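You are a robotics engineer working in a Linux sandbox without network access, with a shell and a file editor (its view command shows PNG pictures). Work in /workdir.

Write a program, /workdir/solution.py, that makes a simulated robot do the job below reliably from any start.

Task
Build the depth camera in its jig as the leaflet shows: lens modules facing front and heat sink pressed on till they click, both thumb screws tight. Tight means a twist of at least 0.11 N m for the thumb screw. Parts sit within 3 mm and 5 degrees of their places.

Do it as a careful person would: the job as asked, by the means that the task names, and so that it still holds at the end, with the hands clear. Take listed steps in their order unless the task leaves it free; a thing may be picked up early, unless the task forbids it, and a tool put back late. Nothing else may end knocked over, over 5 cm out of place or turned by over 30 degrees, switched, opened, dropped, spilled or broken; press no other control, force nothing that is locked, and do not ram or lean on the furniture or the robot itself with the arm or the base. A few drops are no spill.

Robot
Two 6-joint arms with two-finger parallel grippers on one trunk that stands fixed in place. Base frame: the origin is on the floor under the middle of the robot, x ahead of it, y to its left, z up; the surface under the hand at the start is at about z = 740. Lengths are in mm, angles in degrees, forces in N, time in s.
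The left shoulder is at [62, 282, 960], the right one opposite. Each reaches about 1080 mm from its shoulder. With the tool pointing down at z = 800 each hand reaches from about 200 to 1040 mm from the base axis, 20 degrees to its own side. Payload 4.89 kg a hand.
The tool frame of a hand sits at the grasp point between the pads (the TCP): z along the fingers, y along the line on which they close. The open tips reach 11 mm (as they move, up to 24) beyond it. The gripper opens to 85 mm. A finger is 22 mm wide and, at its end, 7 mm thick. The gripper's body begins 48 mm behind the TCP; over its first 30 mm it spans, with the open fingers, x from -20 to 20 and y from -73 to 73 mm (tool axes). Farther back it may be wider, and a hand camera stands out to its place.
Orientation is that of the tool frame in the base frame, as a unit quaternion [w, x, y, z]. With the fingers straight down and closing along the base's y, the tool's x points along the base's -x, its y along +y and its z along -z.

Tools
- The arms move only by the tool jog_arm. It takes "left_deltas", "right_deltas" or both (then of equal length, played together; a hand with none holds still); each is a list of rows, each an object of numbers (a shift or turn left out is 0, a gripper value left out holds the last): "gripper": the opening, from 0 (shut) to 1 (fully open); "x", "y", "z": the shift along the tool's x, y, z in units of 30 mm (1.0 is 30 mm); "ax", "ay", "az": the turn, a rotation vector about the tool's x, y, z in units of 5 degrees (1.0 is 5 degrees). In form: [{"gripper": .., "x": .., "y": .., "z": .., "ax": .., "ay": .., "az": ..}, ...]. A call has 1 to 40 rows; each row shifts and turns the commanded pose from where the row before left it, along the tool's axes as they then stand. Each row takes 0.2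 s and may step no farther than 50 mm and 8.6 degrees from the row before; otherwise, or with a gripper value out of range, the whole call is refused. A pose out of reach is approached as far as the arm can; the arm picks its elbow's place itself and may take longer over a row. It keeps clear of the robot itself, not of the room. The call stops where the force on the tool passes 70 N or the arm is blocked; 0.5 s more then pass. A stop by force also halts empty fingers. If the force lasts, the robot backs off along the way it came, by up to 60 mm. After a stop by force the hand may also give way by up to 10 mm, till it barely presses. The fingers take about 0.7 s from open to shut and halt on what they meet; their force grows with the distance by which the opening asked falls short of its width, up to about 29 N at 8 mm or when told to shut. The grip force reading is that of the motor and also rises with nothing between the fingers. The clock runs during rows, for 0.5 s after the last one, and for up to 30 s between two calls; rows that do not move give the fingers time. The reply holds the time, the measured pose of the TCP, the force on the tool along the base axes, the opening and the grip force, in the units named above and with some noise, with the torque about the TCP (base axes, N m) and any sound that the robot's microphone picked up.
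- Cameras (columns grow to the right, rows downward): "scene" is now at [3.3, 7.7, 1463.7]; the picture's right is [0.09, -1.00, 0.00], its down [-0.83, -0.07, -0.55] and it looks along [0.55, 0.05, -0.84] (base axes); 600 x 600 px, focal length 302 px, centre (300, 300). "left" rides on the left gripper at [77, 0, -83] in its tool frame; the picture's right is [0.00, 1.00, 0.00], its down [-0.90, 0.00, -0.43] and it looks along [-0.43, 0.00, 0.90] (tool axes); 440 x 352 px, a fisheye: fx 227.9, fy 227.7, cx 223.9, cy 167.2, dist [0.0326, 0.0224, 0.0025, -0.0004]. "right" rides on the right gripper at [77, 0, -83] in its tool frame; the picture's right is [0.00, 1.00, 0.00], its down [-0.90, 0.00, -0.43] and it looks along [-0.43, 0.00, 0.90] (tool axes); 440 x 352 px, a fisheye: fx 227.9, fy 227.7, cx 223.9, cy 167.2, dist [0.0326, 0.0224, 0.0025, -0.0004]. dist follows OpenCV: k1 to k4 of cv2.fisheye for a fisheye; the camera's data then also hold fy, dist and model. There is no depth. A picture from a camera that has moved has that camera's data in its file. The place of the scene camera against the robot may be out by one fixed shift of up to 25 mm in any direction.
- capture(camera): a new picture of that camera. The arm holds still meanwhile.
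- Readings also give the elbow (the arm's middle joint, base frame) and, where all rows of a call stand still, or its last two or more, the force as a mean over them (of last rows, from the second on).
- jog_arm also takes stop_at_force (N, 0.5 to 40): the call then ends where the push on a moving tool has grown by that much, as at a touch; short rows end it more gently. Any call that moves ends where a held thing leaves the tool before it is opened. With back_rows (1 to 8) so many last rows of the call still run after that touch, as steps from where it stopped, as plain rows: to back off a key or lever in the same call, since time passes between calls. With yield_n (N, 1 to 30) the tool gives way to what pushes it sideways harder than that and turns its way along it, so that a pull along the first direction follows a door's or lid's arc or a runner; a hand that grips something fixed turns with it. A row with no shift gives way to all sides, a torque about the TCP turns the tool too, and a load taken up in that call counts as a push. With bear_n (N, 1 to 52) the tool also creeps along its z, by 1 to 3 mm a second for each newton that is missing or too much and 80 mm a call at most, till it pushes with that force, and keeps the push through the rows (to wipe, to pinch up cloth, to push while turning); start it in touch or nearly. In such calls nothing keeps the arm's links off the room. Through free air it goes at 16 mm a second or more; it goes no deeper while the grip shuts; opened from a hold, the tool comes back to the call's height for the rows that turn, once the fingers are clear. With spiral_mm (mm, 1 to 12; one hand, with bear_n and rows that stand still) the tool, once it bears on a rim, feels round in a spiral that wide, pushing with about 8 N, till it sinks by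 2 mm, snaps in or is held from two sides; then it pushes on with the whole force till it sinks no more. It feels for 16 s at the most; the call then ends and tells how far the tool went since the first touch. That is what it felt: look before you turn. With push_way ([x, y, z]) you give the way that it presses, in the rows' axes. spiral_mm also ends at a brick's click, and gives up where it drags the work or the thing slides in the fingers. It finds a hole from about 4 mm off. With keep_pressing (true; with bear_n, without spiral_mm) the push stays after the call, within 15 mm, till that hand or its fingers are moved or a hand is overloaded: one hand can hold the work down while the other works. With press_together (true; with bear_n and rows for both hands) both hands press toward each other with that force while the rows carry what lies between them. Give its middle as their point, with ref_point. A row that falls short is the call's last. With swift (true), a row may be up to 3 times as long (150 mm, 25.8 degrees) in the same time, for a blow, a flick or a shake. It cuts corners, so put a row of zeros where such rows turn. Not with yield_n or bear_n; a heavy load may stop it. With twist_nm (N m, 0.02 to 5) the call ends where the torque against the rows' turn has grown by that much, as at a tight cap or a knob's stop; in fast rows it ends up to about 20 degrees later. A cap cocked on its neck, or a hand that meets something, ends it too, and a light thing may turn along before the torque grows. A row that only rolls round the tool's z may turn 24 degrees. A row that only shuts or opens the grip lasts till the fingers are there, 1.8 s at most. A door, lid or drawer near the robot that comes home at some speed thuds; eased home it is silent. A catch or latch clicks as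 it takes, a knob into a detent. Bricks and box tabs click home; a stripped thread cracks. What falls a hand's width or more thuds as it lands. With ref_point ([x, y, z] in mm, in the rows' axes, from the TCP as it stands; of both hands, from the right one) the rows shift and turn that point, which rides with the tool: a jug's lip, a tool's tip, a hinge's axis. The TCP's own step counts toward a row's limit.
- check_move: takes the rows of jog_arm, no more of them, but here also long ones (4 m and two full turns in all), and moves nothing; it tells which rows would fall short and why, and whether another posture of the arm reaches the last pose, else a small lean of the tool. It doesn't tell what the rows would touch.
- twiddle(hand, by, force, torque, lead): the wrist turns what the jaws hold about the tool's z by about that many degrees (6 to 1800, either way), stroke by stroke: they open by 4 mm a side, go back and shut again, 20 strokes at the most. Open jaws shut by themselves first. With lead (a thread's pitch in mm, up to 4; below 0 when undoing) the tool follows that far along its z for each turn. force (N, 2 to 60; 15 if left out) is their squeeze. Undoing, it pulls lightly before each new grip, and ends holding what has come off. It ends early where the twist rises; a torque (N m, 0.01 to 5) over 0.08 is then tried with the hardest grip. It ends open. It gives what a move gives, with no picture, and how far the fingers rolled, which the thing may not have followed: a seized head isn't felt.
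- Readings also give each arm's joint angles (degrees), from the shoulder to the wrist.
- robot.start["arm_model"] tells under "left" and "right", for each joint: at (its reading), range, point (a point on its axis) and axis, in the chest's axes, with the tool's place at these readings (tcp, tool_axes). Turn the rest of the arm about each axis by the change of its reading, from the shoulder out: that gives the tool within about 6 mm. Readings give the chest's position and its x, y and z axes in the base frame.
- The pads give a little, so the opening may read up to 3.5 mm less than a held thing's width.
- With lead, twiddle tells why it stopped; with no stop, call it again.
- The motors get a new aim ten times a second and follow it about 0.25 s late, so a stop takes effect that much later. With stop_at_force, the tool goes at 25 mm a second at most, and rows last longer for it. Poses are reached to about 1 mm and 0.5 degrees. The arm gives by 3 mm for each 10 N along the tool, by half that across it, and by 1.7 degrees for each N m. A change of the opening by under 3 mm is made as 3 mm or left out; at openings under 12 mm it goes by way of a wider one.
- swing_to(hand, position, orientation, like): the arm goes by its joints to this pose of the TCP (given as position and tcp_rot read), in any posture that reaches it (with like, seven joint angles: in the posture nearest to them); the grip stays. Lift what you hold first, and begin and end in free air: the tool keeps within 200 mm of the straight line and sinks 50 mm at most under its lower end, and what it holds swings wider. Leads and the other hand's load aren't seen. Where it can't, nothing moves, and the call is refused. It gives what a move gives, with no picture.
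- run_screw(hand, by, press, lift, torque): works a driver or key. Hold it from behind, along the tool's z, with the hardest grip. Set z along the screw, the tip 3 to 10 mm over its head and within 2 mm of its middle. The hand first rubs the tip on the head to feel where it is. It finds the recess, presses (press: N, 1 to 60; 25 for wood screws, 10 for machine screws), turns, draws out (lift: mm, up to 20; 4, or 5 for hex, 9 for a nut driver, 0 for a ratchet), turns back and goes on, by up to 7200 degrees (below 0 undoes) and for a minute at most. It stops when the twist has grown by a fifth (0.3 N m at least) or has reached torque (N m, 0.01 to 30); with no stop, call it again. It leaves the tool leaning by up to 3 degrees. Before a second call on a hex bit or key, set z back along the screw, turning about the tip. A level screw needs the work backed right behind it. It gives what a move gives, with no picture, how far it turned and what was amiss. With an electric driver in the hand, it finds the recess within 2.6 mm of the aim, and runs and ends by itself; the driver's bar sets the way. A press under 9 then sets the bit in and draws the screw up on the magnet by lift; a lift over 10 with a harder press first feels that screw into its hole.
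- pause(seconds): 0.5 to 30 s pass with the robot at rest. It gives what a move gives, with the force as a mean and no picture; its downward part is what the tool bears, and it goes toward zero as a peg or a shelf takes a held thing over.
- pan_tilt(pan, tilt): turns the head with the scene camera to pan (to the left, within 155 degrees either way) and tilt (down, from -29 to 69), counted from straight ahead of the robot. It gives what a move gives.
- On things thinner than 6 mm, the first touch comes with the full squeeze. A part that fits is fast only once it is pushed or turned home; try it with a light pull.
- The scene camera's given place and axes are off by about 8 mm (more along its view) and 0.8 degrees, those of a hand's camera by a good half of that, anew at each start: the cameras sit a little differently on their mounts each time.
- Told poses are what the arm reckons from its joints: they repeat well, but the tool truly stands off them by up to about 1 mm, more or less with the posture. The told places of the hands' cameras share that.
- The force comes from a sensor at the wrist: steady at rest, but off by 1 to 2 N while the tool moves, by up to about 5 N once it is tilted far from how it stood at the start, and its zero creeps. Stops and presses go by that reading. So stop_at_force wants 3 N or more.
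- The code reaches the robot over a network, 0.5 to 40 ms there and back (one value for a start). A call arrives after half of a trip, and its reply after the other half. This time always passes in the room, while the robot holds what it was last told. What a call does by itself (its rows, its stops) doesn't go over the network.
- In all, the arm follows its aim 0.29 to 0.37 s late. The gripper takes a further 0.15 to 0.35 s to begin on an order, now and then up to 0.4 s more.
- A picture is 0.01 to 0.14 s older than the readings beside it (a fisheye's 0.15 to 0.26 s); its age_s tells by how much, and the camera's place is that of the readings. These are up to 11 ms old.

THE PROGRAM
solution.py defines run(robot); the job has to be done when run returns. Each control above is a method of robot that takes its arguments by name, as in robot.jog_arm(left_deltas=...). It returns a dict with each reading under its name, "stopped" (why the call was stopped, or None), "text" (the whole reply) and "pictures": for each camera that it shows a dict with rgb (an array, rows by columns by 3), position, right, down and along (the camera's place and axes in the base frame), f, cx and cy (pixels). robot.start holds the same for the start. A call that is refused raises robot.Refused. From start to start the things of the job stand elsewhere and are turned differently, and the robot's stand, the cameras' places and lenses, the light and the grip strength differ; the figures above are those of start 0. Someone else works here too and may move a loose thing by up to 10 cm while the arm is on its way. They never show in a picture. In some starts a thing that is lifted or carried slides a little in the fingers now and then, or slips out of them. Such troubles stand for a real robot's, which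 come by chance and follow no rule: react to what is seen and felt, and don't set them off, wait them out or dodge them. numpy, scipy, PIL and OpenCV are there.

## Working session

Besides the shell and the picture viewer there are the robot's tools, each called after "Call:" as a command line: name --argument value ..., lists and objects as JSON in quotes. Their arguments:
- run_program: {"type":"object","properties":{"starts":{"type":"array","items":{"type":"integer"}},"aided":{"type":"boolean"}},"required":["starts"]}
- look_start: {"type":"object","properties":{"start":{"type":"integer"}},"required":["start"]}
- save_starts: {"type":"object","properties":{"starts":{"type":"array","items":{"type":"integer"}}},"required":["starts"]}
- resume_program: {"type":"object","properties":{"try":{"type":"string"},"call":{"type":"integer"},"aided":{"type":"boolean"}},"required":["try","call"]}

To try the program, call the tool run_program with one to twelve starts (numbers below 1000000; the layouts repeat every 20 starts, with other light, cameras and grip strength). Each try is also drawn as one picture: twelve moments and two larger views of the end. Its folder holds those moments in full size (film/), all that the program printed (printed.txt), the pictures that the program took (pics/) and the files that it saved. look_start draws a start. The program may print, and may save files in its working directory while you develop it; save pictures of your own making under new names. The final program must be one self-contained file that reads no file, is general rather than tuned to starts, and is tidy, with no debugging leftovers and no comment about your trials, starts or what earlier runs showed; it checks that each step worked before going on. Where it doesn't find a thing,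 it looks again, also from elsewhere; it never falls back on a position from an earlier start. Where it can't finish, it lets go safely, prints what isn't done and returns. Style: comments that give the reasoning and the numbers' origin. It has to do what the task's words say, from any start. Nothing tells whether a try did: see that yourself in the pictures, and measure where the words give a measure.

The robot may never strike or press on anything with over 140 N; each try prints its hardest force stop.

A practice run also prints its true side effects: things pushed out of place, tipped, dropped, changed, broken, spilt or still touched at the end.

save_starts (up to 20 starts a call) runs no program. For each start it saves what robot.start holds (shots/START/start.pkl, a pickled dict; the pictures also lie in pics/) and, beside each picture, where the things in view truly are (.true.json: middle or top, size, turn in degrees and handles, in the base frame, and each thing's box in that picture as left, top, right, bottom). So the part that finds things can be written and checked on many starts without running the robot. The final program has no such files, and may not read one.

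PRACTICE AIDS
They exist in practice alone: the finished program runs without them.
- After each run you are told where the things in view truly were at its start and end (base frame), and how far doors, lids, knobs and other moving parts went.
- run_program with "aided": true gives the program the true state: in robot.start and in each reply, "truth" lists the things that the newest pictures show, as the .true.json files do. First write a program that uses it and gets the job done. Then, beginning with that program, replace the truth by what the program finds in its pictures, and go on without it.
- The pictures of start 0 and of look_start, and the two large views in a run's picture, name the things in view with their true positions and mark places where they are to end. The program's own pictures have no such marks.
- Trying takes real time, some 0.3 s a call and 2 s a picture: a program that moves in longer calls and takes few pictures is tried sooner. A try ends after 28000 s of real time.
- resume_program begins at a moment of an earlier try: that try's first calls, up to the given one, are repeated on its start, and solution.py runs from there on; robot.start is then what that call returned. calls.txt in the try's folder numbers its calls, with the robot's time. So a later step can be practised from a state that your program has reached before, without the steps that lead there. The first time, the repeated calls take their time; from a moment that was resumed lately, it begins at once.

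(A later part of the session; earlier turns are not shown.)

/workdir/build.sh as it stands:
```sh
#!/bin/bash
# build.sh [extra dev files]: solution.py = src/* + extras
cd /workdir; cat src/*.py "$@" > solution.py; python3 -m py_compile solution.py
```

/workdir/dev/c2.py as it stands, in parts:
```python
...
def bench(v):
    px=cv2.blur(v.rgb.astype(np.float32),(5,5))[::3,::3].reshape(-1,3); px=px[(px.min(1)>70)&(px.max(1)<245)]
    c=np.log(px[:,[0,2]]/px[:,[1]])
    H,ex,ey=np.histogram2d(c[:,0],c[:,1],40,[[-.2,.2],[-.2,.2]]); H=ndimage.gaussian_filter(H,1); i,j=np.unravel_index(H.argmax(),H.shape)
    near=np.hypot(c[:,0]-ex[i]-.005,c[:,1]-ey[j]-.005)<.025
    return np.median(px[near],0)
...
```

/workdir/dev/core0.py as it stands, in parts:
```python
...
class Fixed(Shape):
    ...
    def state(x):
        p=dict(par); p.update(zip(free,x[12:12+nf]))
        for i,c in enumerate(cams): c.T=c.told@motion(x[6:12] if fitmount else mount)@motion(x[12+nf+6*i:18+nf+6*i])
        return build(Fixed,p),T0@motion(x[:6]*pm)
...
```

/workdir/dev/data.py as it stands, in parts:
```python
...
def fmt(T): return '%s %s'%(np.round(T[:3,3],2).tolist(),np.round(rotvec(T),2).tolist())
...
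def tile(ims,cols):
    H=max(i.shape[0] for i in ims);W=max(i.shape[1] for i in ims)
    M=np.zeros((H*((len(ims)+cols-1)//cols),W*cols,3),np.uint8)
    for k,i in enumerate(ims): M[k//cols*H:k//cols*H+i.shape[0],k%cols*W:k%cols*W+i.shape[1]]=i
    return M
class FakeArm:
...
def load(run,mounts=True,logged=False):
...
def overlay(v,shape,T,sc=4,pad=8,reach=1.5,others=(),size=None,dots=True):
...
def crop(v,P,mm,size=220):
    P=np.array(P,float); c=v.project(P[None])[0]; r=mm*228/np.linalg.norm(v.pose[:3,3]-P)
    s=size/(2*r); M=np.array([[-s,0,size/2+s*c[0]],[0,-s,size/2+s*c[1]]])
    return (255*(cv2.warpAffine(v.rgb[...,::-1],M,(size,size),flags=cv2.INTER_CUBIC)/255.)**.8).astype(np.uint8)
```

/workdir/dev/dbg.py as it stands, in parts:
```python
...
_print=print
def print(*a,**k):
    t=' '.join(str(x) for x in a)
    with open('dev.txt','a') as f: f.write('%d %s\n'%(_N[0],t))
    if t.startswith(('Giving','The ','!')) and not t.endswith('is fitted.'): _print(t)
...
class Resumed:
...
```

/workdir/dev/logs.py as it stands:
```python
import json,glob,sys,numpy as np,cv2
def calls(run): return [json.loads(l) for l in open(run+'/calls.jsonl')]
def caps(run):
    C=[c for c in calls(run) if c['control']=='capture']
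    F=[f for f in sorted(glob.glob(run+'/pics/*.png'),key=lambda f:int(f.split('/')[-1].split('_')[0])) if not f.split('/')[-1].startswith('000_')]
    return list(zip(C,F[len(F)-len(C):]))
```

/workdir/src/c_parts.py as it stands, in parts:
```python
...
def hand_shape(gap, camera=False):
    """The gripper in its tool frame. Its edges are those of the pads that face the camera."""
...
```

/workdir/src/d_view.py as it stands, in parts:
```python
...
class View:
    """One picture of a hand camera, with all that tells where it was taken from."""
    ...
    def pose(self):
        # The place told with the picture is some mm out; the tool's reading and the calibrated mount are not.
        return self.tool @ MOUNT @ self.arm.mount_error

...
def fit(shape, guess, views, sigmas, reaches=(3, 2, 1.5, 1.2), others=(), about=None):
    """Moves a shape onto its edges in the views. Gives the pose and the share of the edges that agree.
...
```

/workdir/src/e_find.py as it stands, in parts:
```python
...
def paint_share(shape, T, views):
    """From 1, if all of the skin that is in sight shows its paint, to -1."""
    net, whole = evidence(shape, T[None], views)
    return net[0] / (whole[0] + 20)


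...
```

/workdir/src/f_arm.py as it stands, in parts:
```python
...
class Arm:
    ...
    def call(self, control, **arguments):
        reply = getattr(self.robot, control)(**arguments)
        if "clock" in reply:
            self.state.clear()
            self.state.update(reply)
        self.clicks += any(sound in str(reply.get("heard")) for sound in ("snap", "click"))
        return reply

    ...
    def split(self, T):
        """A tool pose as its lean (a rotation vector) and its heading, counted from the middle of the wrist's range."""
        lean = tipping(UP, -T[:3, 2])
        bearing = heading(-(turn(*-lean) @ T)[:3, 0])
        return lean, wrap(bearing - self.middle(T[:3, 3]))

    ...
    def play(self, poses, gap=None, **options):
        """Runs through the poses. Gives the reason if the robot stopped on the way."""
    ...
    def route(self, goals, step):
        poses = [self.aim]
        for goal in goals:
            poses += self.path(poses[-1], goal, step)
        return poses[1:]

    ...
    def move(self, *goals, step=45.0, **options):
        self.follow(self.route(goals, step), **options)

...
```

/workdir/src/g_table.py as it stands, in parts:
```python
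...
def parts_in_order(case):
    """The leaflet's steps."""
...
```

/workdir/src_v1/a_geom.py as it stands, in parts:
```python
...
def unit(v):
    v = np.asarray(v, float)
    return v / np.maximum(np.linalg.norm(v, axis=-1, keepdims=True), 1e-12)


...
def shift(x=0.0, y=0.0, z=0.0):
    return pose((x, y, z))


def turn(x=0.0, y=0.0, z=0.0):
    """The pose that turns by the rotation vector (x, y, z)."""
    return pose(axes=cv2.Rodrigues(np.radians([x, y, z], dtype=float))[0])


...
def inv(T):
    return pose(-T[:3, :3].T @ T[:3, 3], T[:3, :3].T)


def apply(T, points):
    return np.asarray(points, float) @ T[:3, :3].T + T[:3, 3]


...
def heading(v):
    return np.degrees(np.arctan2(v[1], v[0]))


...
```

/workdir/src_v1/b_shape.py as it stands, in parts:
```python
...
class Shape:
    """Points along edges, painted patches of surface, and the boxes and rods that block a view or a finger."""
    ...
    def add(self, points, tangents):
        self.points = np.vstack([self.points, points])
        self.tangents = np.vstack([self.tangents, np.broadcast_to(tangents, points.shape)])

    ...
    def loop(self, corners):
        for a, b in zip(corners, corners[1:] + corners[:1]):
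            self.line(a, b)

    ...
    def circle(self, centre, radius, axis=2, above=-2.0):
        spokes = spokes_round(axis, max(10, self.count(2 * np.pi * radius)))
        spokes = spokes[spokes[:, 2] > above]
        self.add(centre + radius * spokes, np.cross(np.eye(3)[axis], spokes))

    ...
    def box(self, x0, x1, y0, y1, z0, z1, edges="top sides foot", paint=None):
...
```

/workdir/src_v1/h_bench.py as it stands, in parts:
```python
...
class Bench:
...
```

```bash
cd /workdir && cat > dev/k11.py <<'EOF'
exec(open('/workdir/dev/data.py').read())
arms,V=load('runs/016_start40',logged=True)
W=[v for v in V if 220<=v.call<=228][-3:]
print([t for t in W[0].truth if t['name']=='face plate'])
def mk(h,L,c,t=1.85):
    s=Shape(2.,5.); s.box(-L,L,-t,t,-h+c,h-c,''); s.box(-L+c,L-c,-t,t,-h,h,'')
    o=[(-L+c,-h),(-L,-h+c),(-L,h-c),(-L+c,h),(L-c,h),(L,h-c),(L,-h+c),(L-c,-h)]
    for y in(-t,t): s.loop([(x,y,z) for x,z in o])
    return s
T0=shift(523.47,-162.44,746.93)@turn(-54.17,57.26,-80.29)@shift(z=15.1)
for h in (14.7,15.1,15.4,15.75,16):
    T,s=fit(mk(h,47.4,3.2),T0,W,[2,2,2,3,3,3]); print(h,fmt(T),round(s,3))
T,s=fit(mk(15.4,47.4,3.2),T0,W,[2,2,2,3,3,3])
side=np.sign(T[2,1])
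for r in (8,8.5,9,9.5):
  for x in (-30,0,30):
    c=Shape(1.); c.circle((x,side*1.85,0),r,axis=1); c.box(100,101,0,1,0,1,'')
    U,s=fit(c,T,W,[2,2,2,.01,.01,.01],(4,3,2,1.5,1.2)); print(r,x,(inv(T)@U)[:3,3].round(2),round(s,2))
ims=[overlay(v,mk(15.4,47.4,3.2),T,size=420) for v in W]
cv2.imwrite('v/a.png',tile(ims,3))
EOF
python3 dev/k11.py
```

```text
[{'name': 'face plate', 'centre': [537.0, -164.0, 751.0], 'size': [95.0, 4.0, 32.0], 'yaw': -94.0, 'tilt': 115, 'foot_top_z': [743.0, 760.0]}]
14.7 [536.94, -162.97, 753.09] [-50.95, 55.19, -80.45] 0.604
15.1 [537.73, -163.3, 751.75] [-53.69, 56.78, -80.51] 0.794
15.4 [538.01, -163.37, 751.22] [-55.51, 58.44, -79.93] 0.79
15.75 [537.65, -163.43, 750.56] [-51.14, 54.11, -81.73] 0.76
16 [537.97, -163.57, 751.1] [-49.4, 54.09, -81.99] 0.66
8 -30 [-0.32 -2.6   0.58] 0.39
8 0 [ 0.02 -2.13  0.7 ] 0.39
8 30 [ 0.11 -2.    0.62] 0.4
8.5 -30 [ 0.   -2.67  0.08] 0.51
8.5 0 [ 0.11 -1.98  0.17] 0.51
8.5 30 [ 0.03 -1.75  0.09] 0.53
9 -30 [ 0.19 -1.98 -0.36] 0.7
9 0 [ 0.15 -1.43 -0.38] 0.77
9 30 [ 0.03 -0.89 -0.41] 0.78
9.5 -30 [ 0.08 -0.6  -0.49] 0.78
9.5 0 [ 0.08 -0.31 -0.41] 0.81
9.5 30 [ 0.11  0.19 -0.36] 0.79
```

View /workdir/v/a.png

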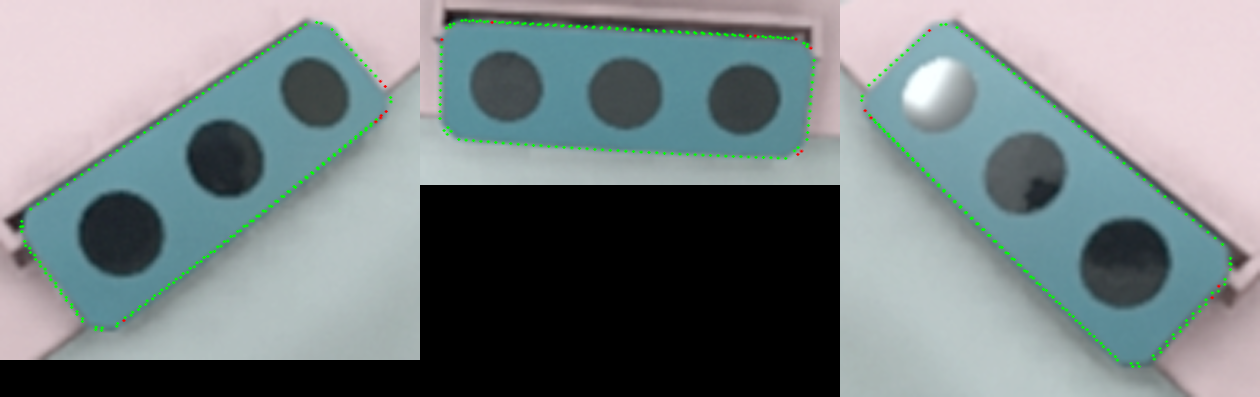

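```bash
cd /workdir && cat > dev/s3.py <<'EOF'
exec(open('/workdir/dev/data.py').read())
np.set_printoptions(suppress=True,linewidth=200)
P={p.name:p for p in parts_in_order(None)}
TRUE={Board:'circuit board',Lens:'lens module',Sink:'heat sink',Plate:'face plate',Cover:'camera cover',Screw:'thumb screw'}
OFF={Board:(0,0,8),Lens:(0,-2.5,9.5),Sink:(0,0,9),Plate:(0,0,15.75),Cover:(0,0,3),Screw:(0,0,2.1)}
D=[]
for run in sorted(glob.glob('runs/016_*')):
    if run[-2:] in('42','43'): continue
    C=calls(run); arms,V=load(run,logged=True); byc={v.call:v for v in V}; seen={}
    for n in map(json.loads,open(run+'/notes.jsonl')):
        if n['kind']!='in_hand': continue
        c=C[n['call']-1]; p=P[n['part']]; H=np.array(n['held']); v=byc[n['call']]
        key=(p.name,str(H.round(2))); seen[key]=seen.get(key,0)+1
        if seen[key]>2: continue
        exp=apply(v.tool@H,OFF[type(p)]); tr=[t for t in c['truth'] if t['name']==TRUE[type(p)] and np.linalg.norm(exp-t['centre'])<25]
        if not tr: continue
        t=min(tr,key=lambda t:np.linalg.norm(exp-t['centre'])); d=(t['centre']-exp)@v.tool[:3,:3]
        g=[c2 for c2 in C[:n['call']] if c2['stack'][1:3]==['grip','take_hold']][-1]; w,x,y,z=g[g['side']+'_tcp_rot']; R=Rotation.from_quat([x,y,z,w]).as_matrix()
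        v.arm=FakeArm.__new__(FakeArm); v.arm.__dict__.update(arms[c['side']].__dict__); v.arm.mount_error=np.array(c['mount'])
        D.append(dict(run=run[-2:],call=n['call'],part=p.name,H=H,view=v,d=d,tilt=t['tilt'],g0=-R[2],g1=-v.tool[2,:3]))
for e in D:
    v=e['view']; v.hand=None; v.truth=None; v.arm=v.arm.__dict__; e['view']=v.__dict__
pickle.dump(D,open('dev/S3.pkl','wb')); print(len(D))
EOF
python3 dev/s3.py; cat > dev/s4.py <<'EOF'
exec(open('/workdir/dev/data.py').read())
np.set_printoptions(suppress=True,linewidth=200)
P={p.name:p for p in parts_in_order(None)}
D=pickle.load(open('dev/S3.pkl','rb'))
def mkview(d):
    v=View.__new__(View); v.__dict__.update(d); a=FakeArm('left'); a.__dict__.update(d['arm']); v.arm=a; v.hand=hand_shape(round(v.gap,1)); return v
if len(sys.argv)>1:
  for e in D:
    v=mkview(e['view']); p=P[e['part']]; H=e['H']; about=v.tool@shift(z=20)
    g=unit((e['g0']+e['g1'])*(1,0,1))
    R=[fit(p.shape,v.tool@shift(*s*g)@H,[v],[.4,.3,.4,.3,1.,.3],(2,1.5,1.2),about=about) for s in (0,1.5,3,4.5,6,7.5,9)]
    sh=np.array([r[1] for r in R]); k=sh.argmax(); c=p.shape.centre
    est=apply(inv(v.tool)@R[k][0],c)-apply(H,c)
    if np.abs(e['d']).max()>1.6 or k>0 and sh[k]-sh[0]>.03: print(e['run'],e['call'],p.name[:10],'true',e['d'].round(1),'g',e['g0'][0].round(2),e['g1'][0].round(2),'sh',(sh*100).round().astype(int),'est',est.round(1),'paint',[round(float(paint_share(p.shape,R[j][0],[v])),2) for j in (0,k)])
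EOF
python3 dev/s4.py 1
```

```text
115
40 143 blue lens  true [ 1.7  0.7 -0.6] g 0.0 -0.0 sh [61 52 51 25 25 25 24] est [-0.1  0.1 -0.2] paint [0.71, 0.71]
41 296 left thumb true [1.6 0.1 1. ] g -0.5 0.87 sh [36 35 49 35 26 19 20] est [0.6 0.1 2.9] paint [0.49, 0.53]
41 301 left thumb true [1.2 0.1 1.2] g -0.5 0.87 sh [36 35 50 28 28 24 18] est [0.6 0.1 2.9] paint [0.48, 0.53]
44 355 right thum true [ 0.8 -0.1  0.2] g -0.5 0.87 sh [39 55 58 45 13 13  7] est [ 0.6 -0.3  2.8] paint [0.06, 0.01]
44 360 right thum true [ 1.1 -0.6  0.8] g -0.5 0.87 sh [38 55 57 44 12 13  7] est [ 0.6 -0.3  2.8] paint [0.04, -0.0]
45 290 cover true [ 0.  -0.4  7.8] g 0.03 -0.0 sh [27 34 37 54 68 68 58] est [ 0.1 -0.   6.5] paint [0.74, 0.71]
45 295 cover true [ 0.5 -0.2  7.4] g 0.03 0.0 sh [28 33 37 53 69 67 60] est [0.1 0.  6.5] paint [0.74, 0.72]
45 376 cover true [-0.2 -0.7  1.6] g 0.03 -0.0 sh [64 63 47 27 25 24 17] est [ 0.3 -0.   0.6] paint [0.72, 0.72]
45 518 right thum true [-2.  -0.3  2.7] g 0.43 -0.87 sh [36 40 11 29 29 25  5] est [-0.8  0.1  1.2] paint [0.66, 0.68]
45 523 right thum true [-1.9 -0.1  3.2] g 0.43 -0.87 sh [32 31 37 34 32 12  3] est [-1.  -0.1  2.8] paint [0.56, 0.5]
49 45 circuit bo true [ 0.4 -1.1  6.8] g -0.08 0.0 sh [34 46 65 75 76 58 52] est [-0.5 -0.   5.6] paint [0.44, 0.59]
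49 50 circuit bo true [-0.2 -0.8  6. ] g -0.08 -0.0 sh [35 41 65 74 75 58 52] est [-0.4 -0.   5.6] paint [0.44, 0.58]
49 217 yellow len true [ 1.  -1.2  2.9] g -0.0 -0.0 sh [78 79 76 70 27 23 22] est [ 0.3 -0.1  1.6] paint [0.49, 0.47]
49 222 yellow len true [ 0.2 -1.2  2.8] g -0.0 -0.0 sh [78 79 76 70 29 27 24] est [ 0.4 -0.1  1.6] paint [0.52, 0.49]
49 503 right thum true [1.9 0.3 2.9] g -0.5 0.87 sh [32 39 35 58 30 36 21] est [1.1 0.1 4.4] paint [0.44, 0.51]
49 508 right thum true [1.9 0.5 2. ] g -0.5 0.87 sh [28 35 33 58 37 33 25] est [1.1 0.1 4.4] paint [0.41, 0.48]
49 589 right thum true [ 0.5 -0.1  2.2] g -0.5 0.87 sh [35 37 55 53 22 27 17] est [0.7 0.  3. ] paint [0.52, 0.43]
49 594 right thum true [ 0.5 -0.1  1.4] g -0.5 0.87 sh [32 35 53 50 21 26 18] est [0.7 0.  3. ] paint [0.51, 0.51]
49 675 right thum true [1.4 0.4 1.3] g -0.42 0.87 sh [26 24 42 40 25 30 24] est [1.2 0.  3. ] paint [0.53, 0.51]
49 680 right thum true [ 1.7 -0.1  1.4] g -0.42 0.87 sh [27 27 44 42 28 30 23] est [1.1 0.1 3. ] paint [0.52, 0.46]
51 397 cover true [-0.3 -0.1  8. ] g -0.04 -0.0 sh [28 32 36 60 69 73 70] est [-0.  -0.1  7.6] paint [0.67, 0.75]
51 401 cover true [-0.1  0.1  8.5] g -0.04 -0.04 sh [25 28 28 35 68 72 65] est [-0.6  0.   7.7] paint [0.78, 0.83]
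```

```bash
cd /workdir && for s in 40 41 44 45 46 47 48 49 50 51; do echo "== $s $(grep -h 'hover face' runs/016_start$s/dev.txt | head -1 | cut -c1-80)"; awk '/in hand face plate/{t=$6 $7 $8 $9 $10 $11; f=1} f&&/ base /{b=$3 $4 $5 $8} f&&/lowered/{print t,"base",b,"low",$3,"aside",$6,$10,$12,$13,$14,$15,$16,$17,$18,$19; f=0}' runs/016_start$s/dev.txt | cut -c1-190 | head -16; done
```

```text
== 40 208 hover face plate [-0.67, -0.27, 0.0] [0.0, 0.0, -0.01] share 0.83 paint 0.92
== 41 221 hover face plate [-0.33, 0.15, 0.0] [-0.0, 0.0, 0.09] share 0.78 paint 0.91
tight[-0.27,0.3,-0.0][-0.01,-0.16, base [0.19,0.43,0.02]-0.06] low 29.58 aside 0.0, 0.0] [-0.14 0.63] F [ 0.9 -0.8 1.5] [0.01,
tight[-0.19,0.21,-0.0][-0.0,-0.08, base [0.02,0.63,0.02]0.08] low 29.29 aside 0.7, 0.0] [0.15 0.45] F [0. 1.6 0.3] [-0.02, 0.28,
tight[-0.22,0.04,-0.0][-0.04,-0.11, base [0.15,0.87,0.01]0.08] low 0.19 aside -0.7, 0.0] [0.2 0.11] F [-0.2 -0.1 0.4] [-0.02, 0.2,
== 44 237 hover face plate [-0.56, -0.14, 0.0] [-0.0, 0.0, -0.31] share 0.78 paint 0.9
tight[0.02,-0.08,-0.0][0.11,-0.01, base [0.1,-0.23,-0.02]0.09] low 0.13 aside 0.0, 0.0] [ 0.38 -0.17] F [ 0.8 -0.9 1.2]
== 45 250 hover face plate [-0.39, -0.12, 0.0] [0.0, 0.0, 0.25] share 0.72 paint 0.92
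tight[0.1,-0.13,0.0][-0.07,0.04, base [-0.09,-0.05,-0.02]0.12] low 29.72 aside 0.0, 0.0] [-0.06 0.19] F [-0.6 0.2 0.7] [-0.09, -0.15,
tight[0.15,-0.13,0.0][-0.06,0.02, base [-0.05,-0.1,-0.02]0.06] low 0.32 aside 0.7, 0.0] [-0.01 -0.08] F [-0.2 -0.8 2.2] [0.08, -0.1,
== 46 207 hover face plate [-0.02, -0.29, 0.0] [-0.0, 0.0, 0.2] share 0.70 paint 0.93
tight[-0.01,-0.01,-0.0][-0.12,0.05, base [0.09,-0.4,-0.04]0.02] low 30.14 aside 0.0, 0.0] [-0.23 -0.02] F [-0.6 -0.3 0.6] [0.0, 0.03,
tight[0.15,-0.01,-0.0][-0.08,0.07, base [-0.02,-0.07,-0.01]0.08] low 29.91 aside 0.7, 0.0] [ 0.02 -0.33] F [-0.5 -0.1 1.6] [-0.02,
tight[-0.06,-0.03,-0.0][-0.13,0.07, base [-0.08,-0.04,-0.02]0.03] low 29.32 aside -0.7, 0.0] [ 0.03 -0.12] F [0.8 0.4 1.2] [-0.12,
tight[-0.12,0.06,-0.0][-0.12,-0.03, base [-0.44,-0.21,-0.02]0.07] low 29.22 aside 0.0, 0.8] [-0.38 -0.12] F [ 0.8 -0.2 0.8] [-0.06,
tight[-0.04,0.04,-0.0][-0.18,0.08, base [-0.33,0.03,-0.02]0.13] low 29.32 aside 0.0, -0.8] [ 0.12 -0.19] F [0.8 0.4 1.7] [-0.06,
tight[-0.1,-0.03,-0.0][-0.05,0.05, base [-0.24,-0.31,-0.02]0.09] low 30.12 aside 1.4, 0.0] [-0.03 0. ] F [0.7 0. 1.2] [0.0,
tight[-0.1,0.02,-0.0][-0.12,-0.03, base [-0.38,-0.22,-0.01]0.1] low 30.11 aside -1.4, 0.0] [0.16 0.46] F [ 0.4 -0.6 2.1] [0.05,
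tight[-0.04,0.03,-0.0][-0.14,0.05, base [-0.38,-0.19,-0.01]0.08] low 29.81 aside 0.7, 0.8] [0.03 0.2 ] F [0.7 0.6 1.2] [-0.02,
tight[0.13,-0.06,-0.0][-0.07,0.04, base [-0.04,-0.22,-0.03]0.12] low 30.13 aside -0.7, -0.8] [-0.57 0.01] F [0.3 0.7 1.1] [-0.09, 0.06,
tight[0.02,0.04,0.0][-0.12,-0.03, base [-0.3,-0.41,-0.01]0.2] low 29.91 aside 0.7, -0.8] [0.63 0.2 ] F [-0.1 -0. 1.1] [-0.05,
tight[-0.09,-0.0,-0.0][-0.13,0.08, base [-0.44,-0.42,-0.01]0.06] low 29.11 aside -0.7, 0.8] [ 0.39 -0.43] F [ 0.8 -1.3 1.1]
tight[-0.01,-0.02,-0.0][-0.09,-0.0, base [-0.22,-0.27,-0.01]0.17] low 30.31 aside 0.0, 0.0] [ 0.04 -0.1 ] F [0.2 0.2 0.6]
tight[0.09,-0.06,-0.0][-0.02,0.01, base [-0.63,-0.16,-0.0]0.07] low 29.02 aside 0.0, 0.0] [-0.36 -0.25] F [ 0.2 -1.2 -0. ]
tight[-0.01,0.0,-0.0][-0.11,0.03, base [-0.47,-0.36,-0.02]0.16] low 0.13 aside 0.7, 0.0] [-0.29 0.12] F [0.5 0.4 0.7] [-0.04, 0.08,
== 47 229 hover face plate [-0.18, 0.1, 0.0] [-0.0, 0.0, 0.27] share 0.66 paint 0.93
tight[-0.42,-0.07,-0.0][0.08,-0.22, base [0.18,-0.16,-0.04]-0.04] low -0.36 aside 0.0, 0.0] [ 0.24 -0.07] F [-0.1 0.1 1.3] [0.07,
== 48 207 hover face plate [-0.97, -0.01, 0.0] [0.0, 0.0, -0.05] share 0.75 paint 0.92
tight[-0.2,-0.12,-0.0][-0.13,-0.03, base [0.17,-0.26,-0.04]0.02] low 29.04 aside 0.0, 0.0] [0.16 0.12] F [ 0.3 -0.6 0.5] [-0.03,
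tight[-0.02,-0.09,-0.0][-0.13,-0.0, base [-0.1,-0.34,-0.04]0.05] low -0.26 aside 0.7, 0.0] [0.1 0.3] F [-0. -0.6 1. ] [0.08,
== 49 404 hover face plate [-0.65, 0.03, 0.0] [0.0, -0.0, -0.15] share 0.80 paint 0.81
tight[0.19,-0.03,-0.0][-0.02,0.03, base [-0.2,0.09,-0.01]0.08] low 0.21 aside 0.0, 0.0] [0.17 0.21] F [-0.6 0.1 0.9] [-0.05, 0.06,
== 50 210 hover face plate [-0.83, -0.33, 0.0] [-0.0, -0.0, 0.05] share 0.82 paint 0.9
tight[-0.45,-0.1,-0.0][-0.02,-0.03, base [-0.29,-0.07,-0.01]0.12] low 29.91 aside 0.0, 0.0] [ 0.25 -0.01] F [1. 0.2 1.8] [-0.21,
tight[0.32,-0.11,-0.0][-0.04,-0.0, base [-0.34,-0.02,0.01]0.16] low -0.01 aside 0.7, 0.0] [-0.19 -0.48] F [0.7 0.4 0.2] [-0.01, 0.14,
== 51 307 hover face plate [-0.09, -0.07, 0.0] [-0.0, -0.0, 0.96] share 0.67 paint 0.9
tight[0.12,-0.08,-0.0][-0.01,0.02, base [0.14,-0.29,-0.02]0.03] low 28.72 aside 0.0, 0.0] [ 0.01 -0.13] F [0.2 0. 0.7] [-0.18,
tight[-0.01,-0.03,-0.0][0.0,-0.01, base [-0.14,-0.35,-0.01]0.08] low 28.91 aside 0.7, 0.0] [0.52 0.46] F [-0.1 -0. 1.5] [-0.11, -0.02,
tight[-0.05,-0.13,-0.0][-0.02,-0.04, base [0.04,-0.05,-0.02]0.04] low 28.72 aside -0.7, 0.0] [-0.19 -0.36] F [0.3 0.3 1.8] [-0.23, 0.0,
tight[-0.09,-0.05,-0.0][-0.01,-0.03, base [0.3,-0.17,-0.02]0.02] low 28.62 aside 0.0, 0.8] [-0.05 0.02] F [ 0.3 -0.4 1.3] [-0.15,
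tight[0.05,-0.05,-0.0][0.01,0.05, base [0.22,0.05,-0.01]0.04] low 28.71 aside 0.0, -0.8] [-0.27 0.04] F [0.1 0.2 0.8] [-0.18, 0.01,
tight[-0.05,-0.12,-0.0][-0.01,-0.03, base [0.13,-0.08,-0.01]0.05] low 28.81 aside 1.4, 0.0] [-0.17 -0.26] F [ 0.1 -0.3 0.8] [-0.14,
tight[0.05,-0.12,-0.0][-0.02,0.03, base [-0.08,-0.18,-0.02]0.07] low 28.92 aside -1.4, 0.0] [-0.16 0.47] F [0.2 0.1 1.2] [-0.08, 0.03,
tight[-0.06,-0.06,-0.0][-0.0,-0.01, base [-0.08,-0.11,-0.02]0.03] low 28.82 aside 0.7, 0.8] [0.1 0.03] F [ 0.5 -0.2 1. ]
tight[0.19,-0.11,0.0][-0.01,0.04, base [0.23,-0.26,-0.02]0.06] low 28.52 aside -0.7, -0.8] [-0.2 -0.17] F [0.2 0.3 1. ] [-0.13,
tight[0.0,-0.09,-0.0][-0.01,0.02, base [0.27,-0.12,-0.01]0.02] low 28.11 aside 0.7, -0.8] [ 0.15 -0.6 ] F [ 0.4 -0.7
tight[0.06,-0.1,-0.0][-0.01,0.03, base [-0.06,0.16,-0.02]0.02] low 28.82 aside -0.7, 0.8] [-0.02 -0.27] F [ 0.4 -0.3 1. ]
tight[-0.09,-0.12,-0.0][-0.0,-0.05, base [-0.12,0.18,-0.02]0.0] low -1.08 aside 0.0, 0.0] [0.07 0.17] F [ 0.4 -0.2 0.9] [-0.08,
```

```bash
cd /workdir && cat > dev/st.py <<'EOF'
import sys,glob,re,collections
# pecks per grip, by part
R=collections.defaultdict(list)
for run in sorted(glob.glob('runs/%s_*'%sys.argv[1])):
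    cur=None
    for l in open(run+'/dev.txt'):
        w=l.split()
        if len(w)>2 and w[1]=='plan':
            cur=[]; nm=l.split('cost')[0].split()[-1]; R[nm].append((run.split('start')[1],cur))
        if len(w)>2 and w[1]=='lowered' and cur is not None: cur.append(float(w[2]))
for nm,r in R.items():
    print(nm,' '.join(s+':'+(','.join('%.1f'%h for h in c[:5])+('..%d'%len(c) if len(c)>5 else '')) for s,c in r if c))
EOF
python3 dev/st.py 016; grep -h "^[0-9]* confirm" runs/016_*/dev.txt | awk '{n=$3; for(i=1;i<=NF;i++){if($i=="beside")b=$(i+1); if($i=="above")a=$(i+1); if($i=="turned")t=$(i+1); if($i=="share")s=$(i+1)}; S[n]=S[n]" "b"/"a"/"t"/"s} END{for(k in S)print k,S[k]}'
```

```text
board 40:0.3 41:-0.0 42:-0.1 43:3.1,3.7,7.3,1.3 44:0.1 45:-0.3 46:-0.6 47:-0.5 48:0.3 49:6.1,6.3,6.0,6.3,5.9..7 49:0.0 50:-0.8 51:0.2
module 40:0.1 40:-0.1 40:-0.4 41:-0.4 41:-0.1 41:-0.0 42:0.2 42:-0.1 42:-0.2 43:4.4,4.0,3.9,4.0,4.1..8 44:-0.3 44:0.0 44:-0.1 45:1.9 45:1.5 45:0.3 46:0.0 46:0.0 46:0.2 47:-0.2 47:-0.1 47:-0.1 48:-1.5 48:-0.3 48:-0.4 49:0.0 49:4.1,4.2,2.6,4.2,4.5..13 49:-0.2 49:0.2 50:0.0 50:-0.3 50:-0.2 51:1.0 51:-0.2 51:0.1
sink 40:0.0 41:-0.0 42:-0.1 44:0.1 45:-0.3 46:0.0 47:-0.0 48:-0.1 49:0.2 50:-0.0 51:-0.6
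plate 41:29.6,29.3,0.2 42:33.1,33.1,33.1,33.1,33.3..12 42:31.7,29.3,33.4,33.1,33.1..12 42:33.4,32.1,33.6,33.5,33.0..12 42:33.0,33.0,33.2,32.6,33.0..12 42:33.4,32.0,33.4,33.4,33.4..12 44:0.1 45:29.7,0.3 46:30.1,29.9,29.3,29.2,29.3..12 46:29.0,0.1 47:-0.4 48:29.0,-0.3 49:0.2 50:29.9,-0.0 51:28.7,28.9,28.7,28.6,28.7..12
cover 41:0.2 44:0.0 45:7.8,7.6,9.1,8.0,8.2..13 45:1.2 46:0.3 47:0.5 48:0.1 49:0.0 50:0.1 51:1.0
screw 41:5.2,6.0,1.4 41:0.5 44:0.5 44:4.7,4.7,0.3 45:0.0 45:2.6,15.0 46:-0.2 46:-0.0 47:-1.1 47:0.5 48:0.4 48:0.3 49:0.1 49:5.0,4.4,5.0,4.8,4.9..13 49:4.3,4.2,4.5,4.6,4.3..13 49:4.8,4.8,1.7 50:0.8 50:0.1 51:-0.3 51:0.1
left  0.7/0.3/0.1/0.74 0.8/0.3/0.1/0.74 1.1/0.3/0.0/0.71 0.5/-0.1/0.0/0.71 0.5/0.3/0.0/0.73 0.0/0.2/0.1/0.75 0.6/0.4/0.0/0.73 0.6/0.2/0.0/0.76 0.4/0.1/0.1/0.73
heat  0.4/-0.4/0.6/0.85 0.3/-0.2/1.0/0.87 0.2/-0.0/0.6/0.84 0.1/-0.1/1.2/0.87 0.8/-1.1/0.4/0.86 0.3/-0.0/0.9/0.88 0.1/-0.1/1.1/0.89 0.2/0.1/1.0/0.87 0.7/-0.8/0.5/0.85 0.3/0.6/1.1/0.88 0.1/0.3/1.3/0.86
red  0.1/0.3/0.6/0.68 0.2/-0.1/1.2/0.61 0.3/0.1/1.0/0.62 1.2/2.7/0.1/0.62 0.2/0.0/0.8/0.69 0.2/0.2/0.5/0.61 0.3/-0.1/1.1/0.68 0.4/-0.4/0.8/0.71 0.1/0.1/0.8/0.68 0.5/-0.2/0.6/0.63 0.2/0.8/0.4/0.65 0.1/0.0/0.7/0.64
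right  0.1/0.5/0.1/0.74 0.4/0.1/0.1/0.78 0.8/0.4/0.0/0.71 0.5/0.0/0.1/0.78 0.4/0.3/0.0/0.78 0.7/0.1/0.1/0.75 0.3/0.4/0.0/0.77 0.8/0.4/0.1/0.72
yellow  0.2/0.2/0.5/0.71 0.2/-0.2/0.6/0.69 0.1/0.4/0.4/0.69 0.2/-0.1/0.7/0.71 0.5/0.1/1.1/0.70 0.2/0.2/0.3/0.71 0.5/-0.5/0.6/0.73 0.3/-0.1/0.5/0.76 0.4/0.1/0.5/0.69 0.3/0.3/0.4/0.66 0.2/0.0/0.8/0.66
circuit  0.4/0.2/0.8/0.73 0.7/0.2/0.4/0.74 0.5/-0.1/0.8/0.70 1.1/1.5/1.8/0.67 0.9/0.1/0.3/0.77 0.5/0.2/0.5/0.74 0.3/0.0/0.9/0.72 0.6/-0.5/0.5/0.76 0.4/0.2/0.6/0.74 0.3/-0.0/0.8/0.72 0.3/0.1/0.7/0.74 0.4/0.0/0.6/0.71
cover  0.6/0.3/0.3/0.74 0.5/-0.1/0.3/0.76 0.9/-0.2/0.2/0.74 0.1/0.2/0.3/0.74 1.2/-0.1/0.1/0.80 0.4/-0.1/0.3/0.83 0.2/0.5/0.3/0.80 0.5/0.2/0.3/0.84 0.7/-0.1/0.1/0.77
face  1.5/-0.4/0.7/0.71 0.5/1.2/0.4/0.79 0.4/1.1/0.4/0.78 0.3/0.5/0.6/0.74 0.3/0.3/1.2/0.79 0.1/1.2/0.8/0.82 0.4/0.6/0.5/0.79 0.6/0.1/0.9/0.80 0.5/1.3/0.5/0.77
blue  0.2/0.3/0.7/0.63 0.3/-0.4/0.5/0.63 0.5/-0.1/0.6/0.58 0.1/-0.0/0.6/0.67 0.5/-0.2/0.7/0.62 0.6/-0.1/1.0/0.61 0.3/0.0/0.7/0.66 0.2/0.3/0.4/0.63 0.5/-0.1/0.9/0.58 0.4/0.3/0.9/0.61 0.3/0.1/0.6/0.60
```

```bash
cd /workdir && grep -h "lowered 30.14\|lowered 28.72" runs/016_start46/dev.txt runs/016_start51/dev.txt | cut -c1-60; sed -n '213,216p' runs/016_start46/calls.txt | cut -c1-150; cat dev/x2.py | head -40
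cat > dev/x3.py <<'EOF'
def run(robot):
    robot=Resumed(robot); bench=Bench(robot); arm=bench.arms['right']
    arm.call('pause',seconds=.5); P=arm.pose; rim=P[2,3]
    arm.move(shift(z=4)@P,step=2); idle=arm.force; arm.aim=arm.pose
    def show(t):
        tr=[x for x in arm.state.get('truth',[]) if x['name']=='face plate']
        _print(t,'aim',(arm.aim-P)[:3,3].round(2),'pose',(arm.pose-P)[:3,3].round(2),'yaw %.2f'%heading(arm.pose[:3,0]),'F',(arm.force-idle).round(1),arm.state['right_torque'],arm.gap,[(x['centre'],x['tilt'],x['yaw']) for x in tr])
    for start,way in ((-1.5,1),(1.8,-1),(-1.5,1)):
        arm.move(shift(x=start,z=3)@P,step=2); show('above')
        arm.play(arm.route([shift(x=start,z=-1.5)@P],.7)+[shift(x=start,z=-1.5)@P]*2); show('pressed')
        for k in range(1,8):
            g=shift(x=start+way*.5*k,z=-1.5)@P
            arm.play([g]*3); show('step')
        arm.move(shift(z=5)@arm.aim,step=2)
EOF
./build.sh dev/dbg.py dev/x3.py
```

```text
214 lowered 30.14 aside [0.0, 0.0, 0.0] [0.0, 0.0, 0.0] dxy 
314 lowered 28.72 aside [0.0, 0.0, 0.0] [0.0, 0.0, 0.0] dxy 
324 lowered 28.72 aside [0.0, -0.7, 0.0] [0.0, 0.0, 0.0] dxy
213 320.3 s jog_arm
214 322.7 s jog_arm
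215 324.2 s jog_arm
216 325.6 s jog_arm

def run(robot):
    robot=Resumed(robot); bench=Bench(robot); arm=bench.arms['left']
    T0=arm.pose; print(fmt(T0), arm.bias)
    for dx,dy in [(0,0),(-1,0),(-2,0),(-3,0),(1,0),(2,0),(3,0),(0,-1),(0,-2),(0,-3),(0,1),(0,2),(0,3),(-1,-1),(-1,1),(1,1),(1,-1),(0,0)]:
        G=shift(dx,dy,0)@T0
        arm.follow([shift(z=4)@shift(0,0,T0[2,3]-arm.aim[2,3])@arm.aim,shift(z=4)@G])
        idle=arm.force
        st=arm.play([shift(z=z)@G for z in np.arange(3,-5,-0.7)],stop_at_force=3)
        print((dx,dy),(arm.pose-T0)[:3,3].round(2),(arm.force-idle).round(1),arm.state['left_torque'],bool(st))
```

Call:
resume_program --try "016_start46" --call 214 --aided true

```text
start 46: the program ran to its end; ended at 367 s after 36 calls; force stops 0; side effects: kit face is still touched; picture: runs/017_start46/film.png
truly, at the start (base frame, mm): circuit board middle [459.0, 175.0, 753.0], turned -63.0 degrees; face plate middle [451.0, -81.0, 761.0], turned -95.0 degrees; camera cover middle [606.0, -52.0, 754.0], turned -19.0 degrees; lens module middle [510.0, 325.0, 754.0], turned -95.0 degrees; lens module middle [521.0, 455.0, 754.0], turned -95.0 degrees; lens module middle [515.0, 390.0, 754.0], turned -95.0 degrees; heat sink middle [623.0, 446.0, 754.0], turned -95.0 degrees; thumb screw middle [517.0, -192.0, 763.0], turned 85.0 degrees; thumb screw middle [576.0, -197.0, 763.0], turned 85.0 degrees; parts pad middle [523.0, -117.0, 750.0], turned -95.0 degrees; camera case middle [595.0, 130.0, 768.0], turned -90.0 degrees; black plug middle [530.0, 609.0, 746.0], turned -90.0 degrees; parts pad middle [578.0, 385.0, 746.0], turned -95.0 degrees; black lead middle [437.0, 655.0, 743.0]; camera leaflet middle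 [824.0, 98.0, 873.0], turned -93.0 degrees; black plug middle [530.0, 701.0, 746.0], turned -90.0 degrees
truly, at the end (base frame, mm): circuit board middle [588.0, 130.0, 766.0], turned -90.0 degrees; face plate middle [540.0, 130.0, 803.0], turned -90.0 degrees; camera cover middle [606.0, -52.0, 754.0], turned -19.0 degrees; lens module middle [558.0, 160.0, 770.0], turned -90.0 degrees; lens module middle [558.0, 130.0, 770.0], turned -90.0 degrees; lens module middle [558.0, 100.0, 770.0], turned -90.0 degrees; heat sink middle [615.0, 130.0, 770.0], turned -89.0 degrees; thumb screw middle [517.0, -192.0, 763.0], turned 85.0 degrees; thumb screw middle [576.0, -197.0, 763.0], turned 85.0 degrees; camera case middle [595.0, 130.0, 768.0], turned -90.0 degrees; parts pad middle [523.0, -117.0, 750.0], turned -95.0 degrees; parts pad middle [578.0, 385.0, 746.0], turned -95.0 degrees; camera leaflet middle [824.0, 98.0, 873.0], turned -93.0 degrees; black plug middle [530.0, 609.0, 746.0], turned -90.0 degrees; black lead middle [437.0, 655.0, 743.0]; black plug middle [530.0, 701.0, 746.0], turned -90.0 degrees
truly, parts that move: treat box lid flap turns from 90 (shut) to 0 (open) degrees: 0 at the start, 0 to 0 on the way, 0 at the end; treat box lid turns from 90 (shut) to 0 (open) degrees: 0 at the start, 0 to 0 on the way, 0 at the end; treat box right lid wing turns from 90 (shut) to 0 (open) degrees: 0 at the start, 0 to 0 on the way, 0 at the end; treat box left back ear turns from 90 (shut) to 0 (open) degrees: 0 at the start, 0 to 0 on the way, 0 at the end; treat box left lid wing turns from 90 (shut) to 0 (open) degrees: 0 at the start, 0 to 0 on the way, 0 at the end; treat box left side turns from 90 (shut) to 0 (open) degrees: 0 at the start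, 0 to 0 on the way, 0 at the end; treat box back wall turns from 90 (shut) to 0 (open) degrees: -0 at the start, -0 to -0 on the way, -0 at the end
0 [([540.0, 130.0, 798.0], 0, -90.0)]
above aim [1.84 0.   3.2 ] pose [1.9 0.  3.5] yaw -89.84 F [0.3 0.2 0.3] [0.0, 0.06, 0.0] 4.0 [([540.0, 130.0, 803.0], 0, -90.0)]
pressed aim [ 1.8  0.  -1.5] pose [ 2.1  0.1 -0.2] yaw -89.84 F [-0.1 -0.5  4.6] [0.07, 0.08, 0.04] 4.0 [([540.0, 130.0, 799.0], 0, -90.0)]
step aim [ 1.3  0.  -1.5] pose [ 2.1  0.2 -0.2] yaw -89.84 F [-0.  -0.3  4.6] [0.09, 0.04, 0.03] 4.0 [([540.0, 130.0, 799.0], 0, -90.0)]
step aim [ 0.8  0.  -1.5] pose [ 1.7  0.2 -0.3] yaw -89.92 F [1.2 0.2 4.9] [0.16, -0.04, -0.02] 4.0 [([540.0, 130.0, 799.0], 1, -90.0)]
step aim [ 0.3  0.  -1.5] pose [ 0.7 -0.1 -1.6] yaw -89.92 F [0.6 0.2 0.8] [-0.02, 0.04, 0.02] 4.0 [([538.0, 129.0, 798.0], 0, -90.0)]
step aim [-0.2  0.  -1.5] pose [ 0.7  0.  -1.6] yaw -89.92 F [0.4 0.2 0.4] [0.02, 0.04, 0.02] 4.0 [([539.0, 130.0, 798.0], 0, -90.0)]
step aim [-0.7  0.  -1.5] pose [-0.1 -0.3 -1.7] yaw -89.92 F [ 2.  -0.1  0.6] [-0.02, 0.04, 0.0] 4.0 [([538.0, 129.0, 798.0], 0, -90.0)]
step aim [-1.2  0.  -1.5] pose [-0.1 -0.2 -1.7] yaw -89.92 F [ 2.  -0.2  0.6] [-0.03, 0.02, 0.0] 4.0 [([538.0, 129.0, 798.0], 1, -90.0)]
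step aim [-1.7  0.  -1.5] pose [-0.5 -0.4 -1.7] yaw -89.92 F [3.4 0.6 0.6] [0.04, -0.03, -0.01] 4.0 [([538.0, 129.0, 798.0], 1, -90.0)]
above aim [-1.42  0.12  3.04] pose [-1.3  0.3  3.1] yaw -89.92 F [-0.1  0.   0.6] [0.01, -0.02, 0.02] 4.0 [([537.0, 130.0, 803.0], 1, -90.0)]
pressed aim [-1.5  0.  -1.5] pose [-1.3  0.2  0. ] yaw -89.92 F [ 0.  -0.   3.6] [0.04, 0.0, 0.02] 4.0 [([537.0, 130.0, 800.0], 1, -90.0)]
step aim [-1.   0.  -1.5] pose [-1.3  0.1 -0.1] yaw -89.84 F [ 0.3 -0.2  3.9] [0.03, 0.02, 0.01] 4.0 [([537.0, 130.0, 799.0], 1, -90.0)]
step aim [-0.5  0.  -1.5] pose [-0.6  0.1 -0.3] yaw -89.84 F [-1.   1.1  4.3] [0.03, 0.11, 0.02] 4.0 [([537.0, 130.0, 799.0], 1, -90.0)]
step aim [ 0.   0.  -1.5] pose [ 0.   0.4 -0.1] yaw -89.84 F [-0.6 -0.3  4.4] [0.08, 0.07, 0.05] 4.0 [([538.0, 130.0, 799.0], 1, -90.0)]
step aim [ 0.5  0.  -1.5] pose [ 0.1  0.5 -0.1] yaw -89.84 F [-0.5 -0.2  4.3] [0.07, 0.07, 0.05] 4.0 [([538.0, 130.0, 799.0], 1, -90.0)]
step aim [ 1.   0.  -1.5] pose [ 0.9 -0.3 -1.2] yaw -89.92 F [-0.9 -0.   1.4] [0.0, -0.07, 0.0] 4.0 [([539.0, 130.0, 798.0], 1, -90.0)]
step aim [ 1.5  0.  -1.5] pose [ 1.  -0.3 -1.1] yaw -89.92 F [-1.1 -0.1  1.2] [0.0, -0.09, 0.0] 4.0 [([539.0, 130.0, 798.0], 0, -90.0)]
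step aim [ 2.   0.  -1.5] pose [ 2.   0.  -1.5] yaw -89.92 F [-1.3  0.1  0.9] [-0.02, -0.09, 0.01] 4.0 [([540.0, 130.0, 798.0], 0, -90.0)]
```

```bash
cd /workdir && cat > dev/k12.py <<'EOF'
exec(open('/workdir/dev/data.py').read())
def mk(h,L,c,t,wy,wr,above):
    s=Shape(2.,5.); s.box(-L,L,-t,t,-h+c,h-c,''); s.box(-L+c,L-c,-t,t,-h,h,'')
    o=[(-L+c,-h),(-L,-h+c),(-L,h-c),(-L+c,h),(L-c,h),(L,h-c),(L,-h+c),(L-c,-h)]
    for y in(-1,1):
        s.loop([(x,y*t,z) for x,z in o])
        for x in(-30,0,30): s.circle((x,y*wy,0),wr,axis=1,above=above)
    return s
sets=[]
for st in (40,41,44,46,48,50):
    arms,V=load('runs/016_start%d'%st,logged=True)
    for l in open('runs/016_start%d/dev.txt'%st):
        if 'make_out face' in l:
            n=int(l.split()[0]); a=l.split('->')[1]; p=json.loads(a[:a.index(']')+1]); r=json.loads(a[a.index(']')+1:a.index('tilt')])
            W=[v for v in V if v.call<=n][-3:]; T=shift(*p)@turn(*r)@shift(z=15.1)
            holder=shift(*p)@turn(*r); hs=Shape(); hs.box(-51,51,-5.5,5.5,0,8)
            sets.append((W,T,[(hs,holder)] if abs(r[0])<5 else []))
for args in [(15.1,47.4,3.2,1.85,1.85,9.5,-2),(15.1,47.4,3.2,1.85,2.3,9.5,-2),(15.3,47.4,3.2,1.85,2.3,9.5,-2),(15.3,47.4,3.2,1.85,2.0,9.3,-2),(15.5,47.4,3.2,1.85,2.3,9.5,-2),(15.3,47.4,3.2,1.85,2.6,9.5,-2),(15.3,47.4,3.2,1.85,2.3,9.5,0),(15.3,47.4,3.2,1.85,2.3,9.2,-2)]:
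    s=mk(*args); R=[fit(s,T,W,[2,2,2,3,3,3],others=o) for W,T,o in sets]
    print(args,[round(float(r[1]),2) for r in R],'z',[round(float(r[0][2,3]),1) for r in R])
arms,V=load('runs/016_start44',logged=True)
l=[l for l in open('runs/016_start44/dev.txt') if 'make_out heat' in l][0]; n=int(l.split()[0]); a=l.split('->')[1]; p=json.loads(a[:a.index(']')+1])
ims=[crop(v,np.add(p,(0,0,9)),28,320) for v in [v for v in V if v.call<=n+3][-4:]]
W,T,o=sets[2]; ims+=[overlay(v,mk(15.3,47.4,3.2,1.85,2.3,9.5,-2),T,size=420,others=o) for v in W]
cv2.imwrite('v/a.png',np.vstack([np.pad(tile(ims[:4],4),((0,0),(0,0),(0,0))),np.pad(tile(ims[4:],3),((0,0),(0,1280-tile(ims[4:],3).shape[1]),(0,0)))]))
EOF
python3 dev/k12.py
```

```text
(15.1, 47.4, 3.2, 1.85, 1.85, 9.5, -2) [0.7, 0.8, 0.79, 0.79, 0.78, 0.79, 0.8, 0.7, 0.76, 0.68, 0.7, 0.72, 0.74] z [760.6, 751.5, 751.7, 751.8, 751.6, 751.4, 751.6, 759.3, 759.3, 760.0, 759.9, 760.7, 759.8]
(15.1, 47.4, 3.2, 1.85, 2.3, 9.5, -2) [0.73, 0.8, 0.8, 0.78, 0.78, 0.8, 0.79, 0.71, 0.78, 0.7, 0.71, 0.74, 0.75] z [760.7, 751.3, 751.5, 751.4, 751.3, 751.2, 751.3, 759.3, 759.3, 760.0, 759.9, 760.7, 759.9]
(15.3, 47.4, 3.2, 1.85, 2.3, 9.5, -2) [0.73, 0.8, 0.82, 0.79, 0.78, 0.8, 0.8, 0.71, 0.77, 0.7, 0.7, 0.75, 0.75] z [760.4, 751.2, 751.3, 751.4, 751.3, 751.1, 751.3, 759.1, 759.1, 759.9, 759.8, 760.6, 759.7]
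(15.3, 47.4, 3.2, 1.85, 2.0, 9.3, -2) [0.72, 0.81, 0.82, 0.8, 0.79, 0.82, 0.81, 0.71, 0.77, 0.69, 0.7, 0.74, 0.75] z [760.4, 751.5, 751.5, 751.7, 751.7, 751.3, 751.6, 759.1, 759.1, 759.9, 759.8, 760.7, 759.7]
(15.5, 47.4, 3.2, 1.85, 2.3, 9.5, -2) [0.73, 0.78, 0.8, 0.79, 0.78, 0.81, 0.8, 0.7, 0.77, 0.7, 0.7, 0.75, 0.75] z [760.2, 751.0, 751.1, 751.2, 751.1, 750.9, 751.1, 758.9, 758.9, 759.7, 759.6, 760.4, 759.6]
(15.3, 47.4, 3.2, 1.85, 2.6, 9.5, -2) [0.73, 0.8, 0.82, 0.78, 0.78, 0.8, 0.79, 0.7, 0.76, 0.69, 0.69, 0.74, 0.74] z [760.4, 751.0, 751.2, 751.2, 751.1, 750.9, 751.1, 759.2, 759.1, 759.9, 759.7, 760.5, 759.7]
(15.3, 47.4, 3.2, 1.85, 2.3, 9.5, 0) [0.77, 0.77, 0.79, 0.75, 0.74, 0.77, 0.77, 0.75, 0.81, 0.75, 0.76, 0.78, 0.79] z [760.5, 751.3, 751.3, 751.6, 751.8, 751.2, 751.5, 759.1, 759.1, 759.9, 759.9, 760.5, 759.7]
(15.3, 47.4, 3.2, 1.85, 2.3, 9.2, -2) [0.73, 0.81, 0.83, 0.79, 0.78, 0.81, 0.81, 0.7, 0.77, 0.69, 0.7, 0.75, 0.74] z [760.5, 751.4, 751.4, 751.7, 751.6, 751.3, 751.5, 759.1, 759.1, 759.9, 759.8, 760.6, 759.7]
```

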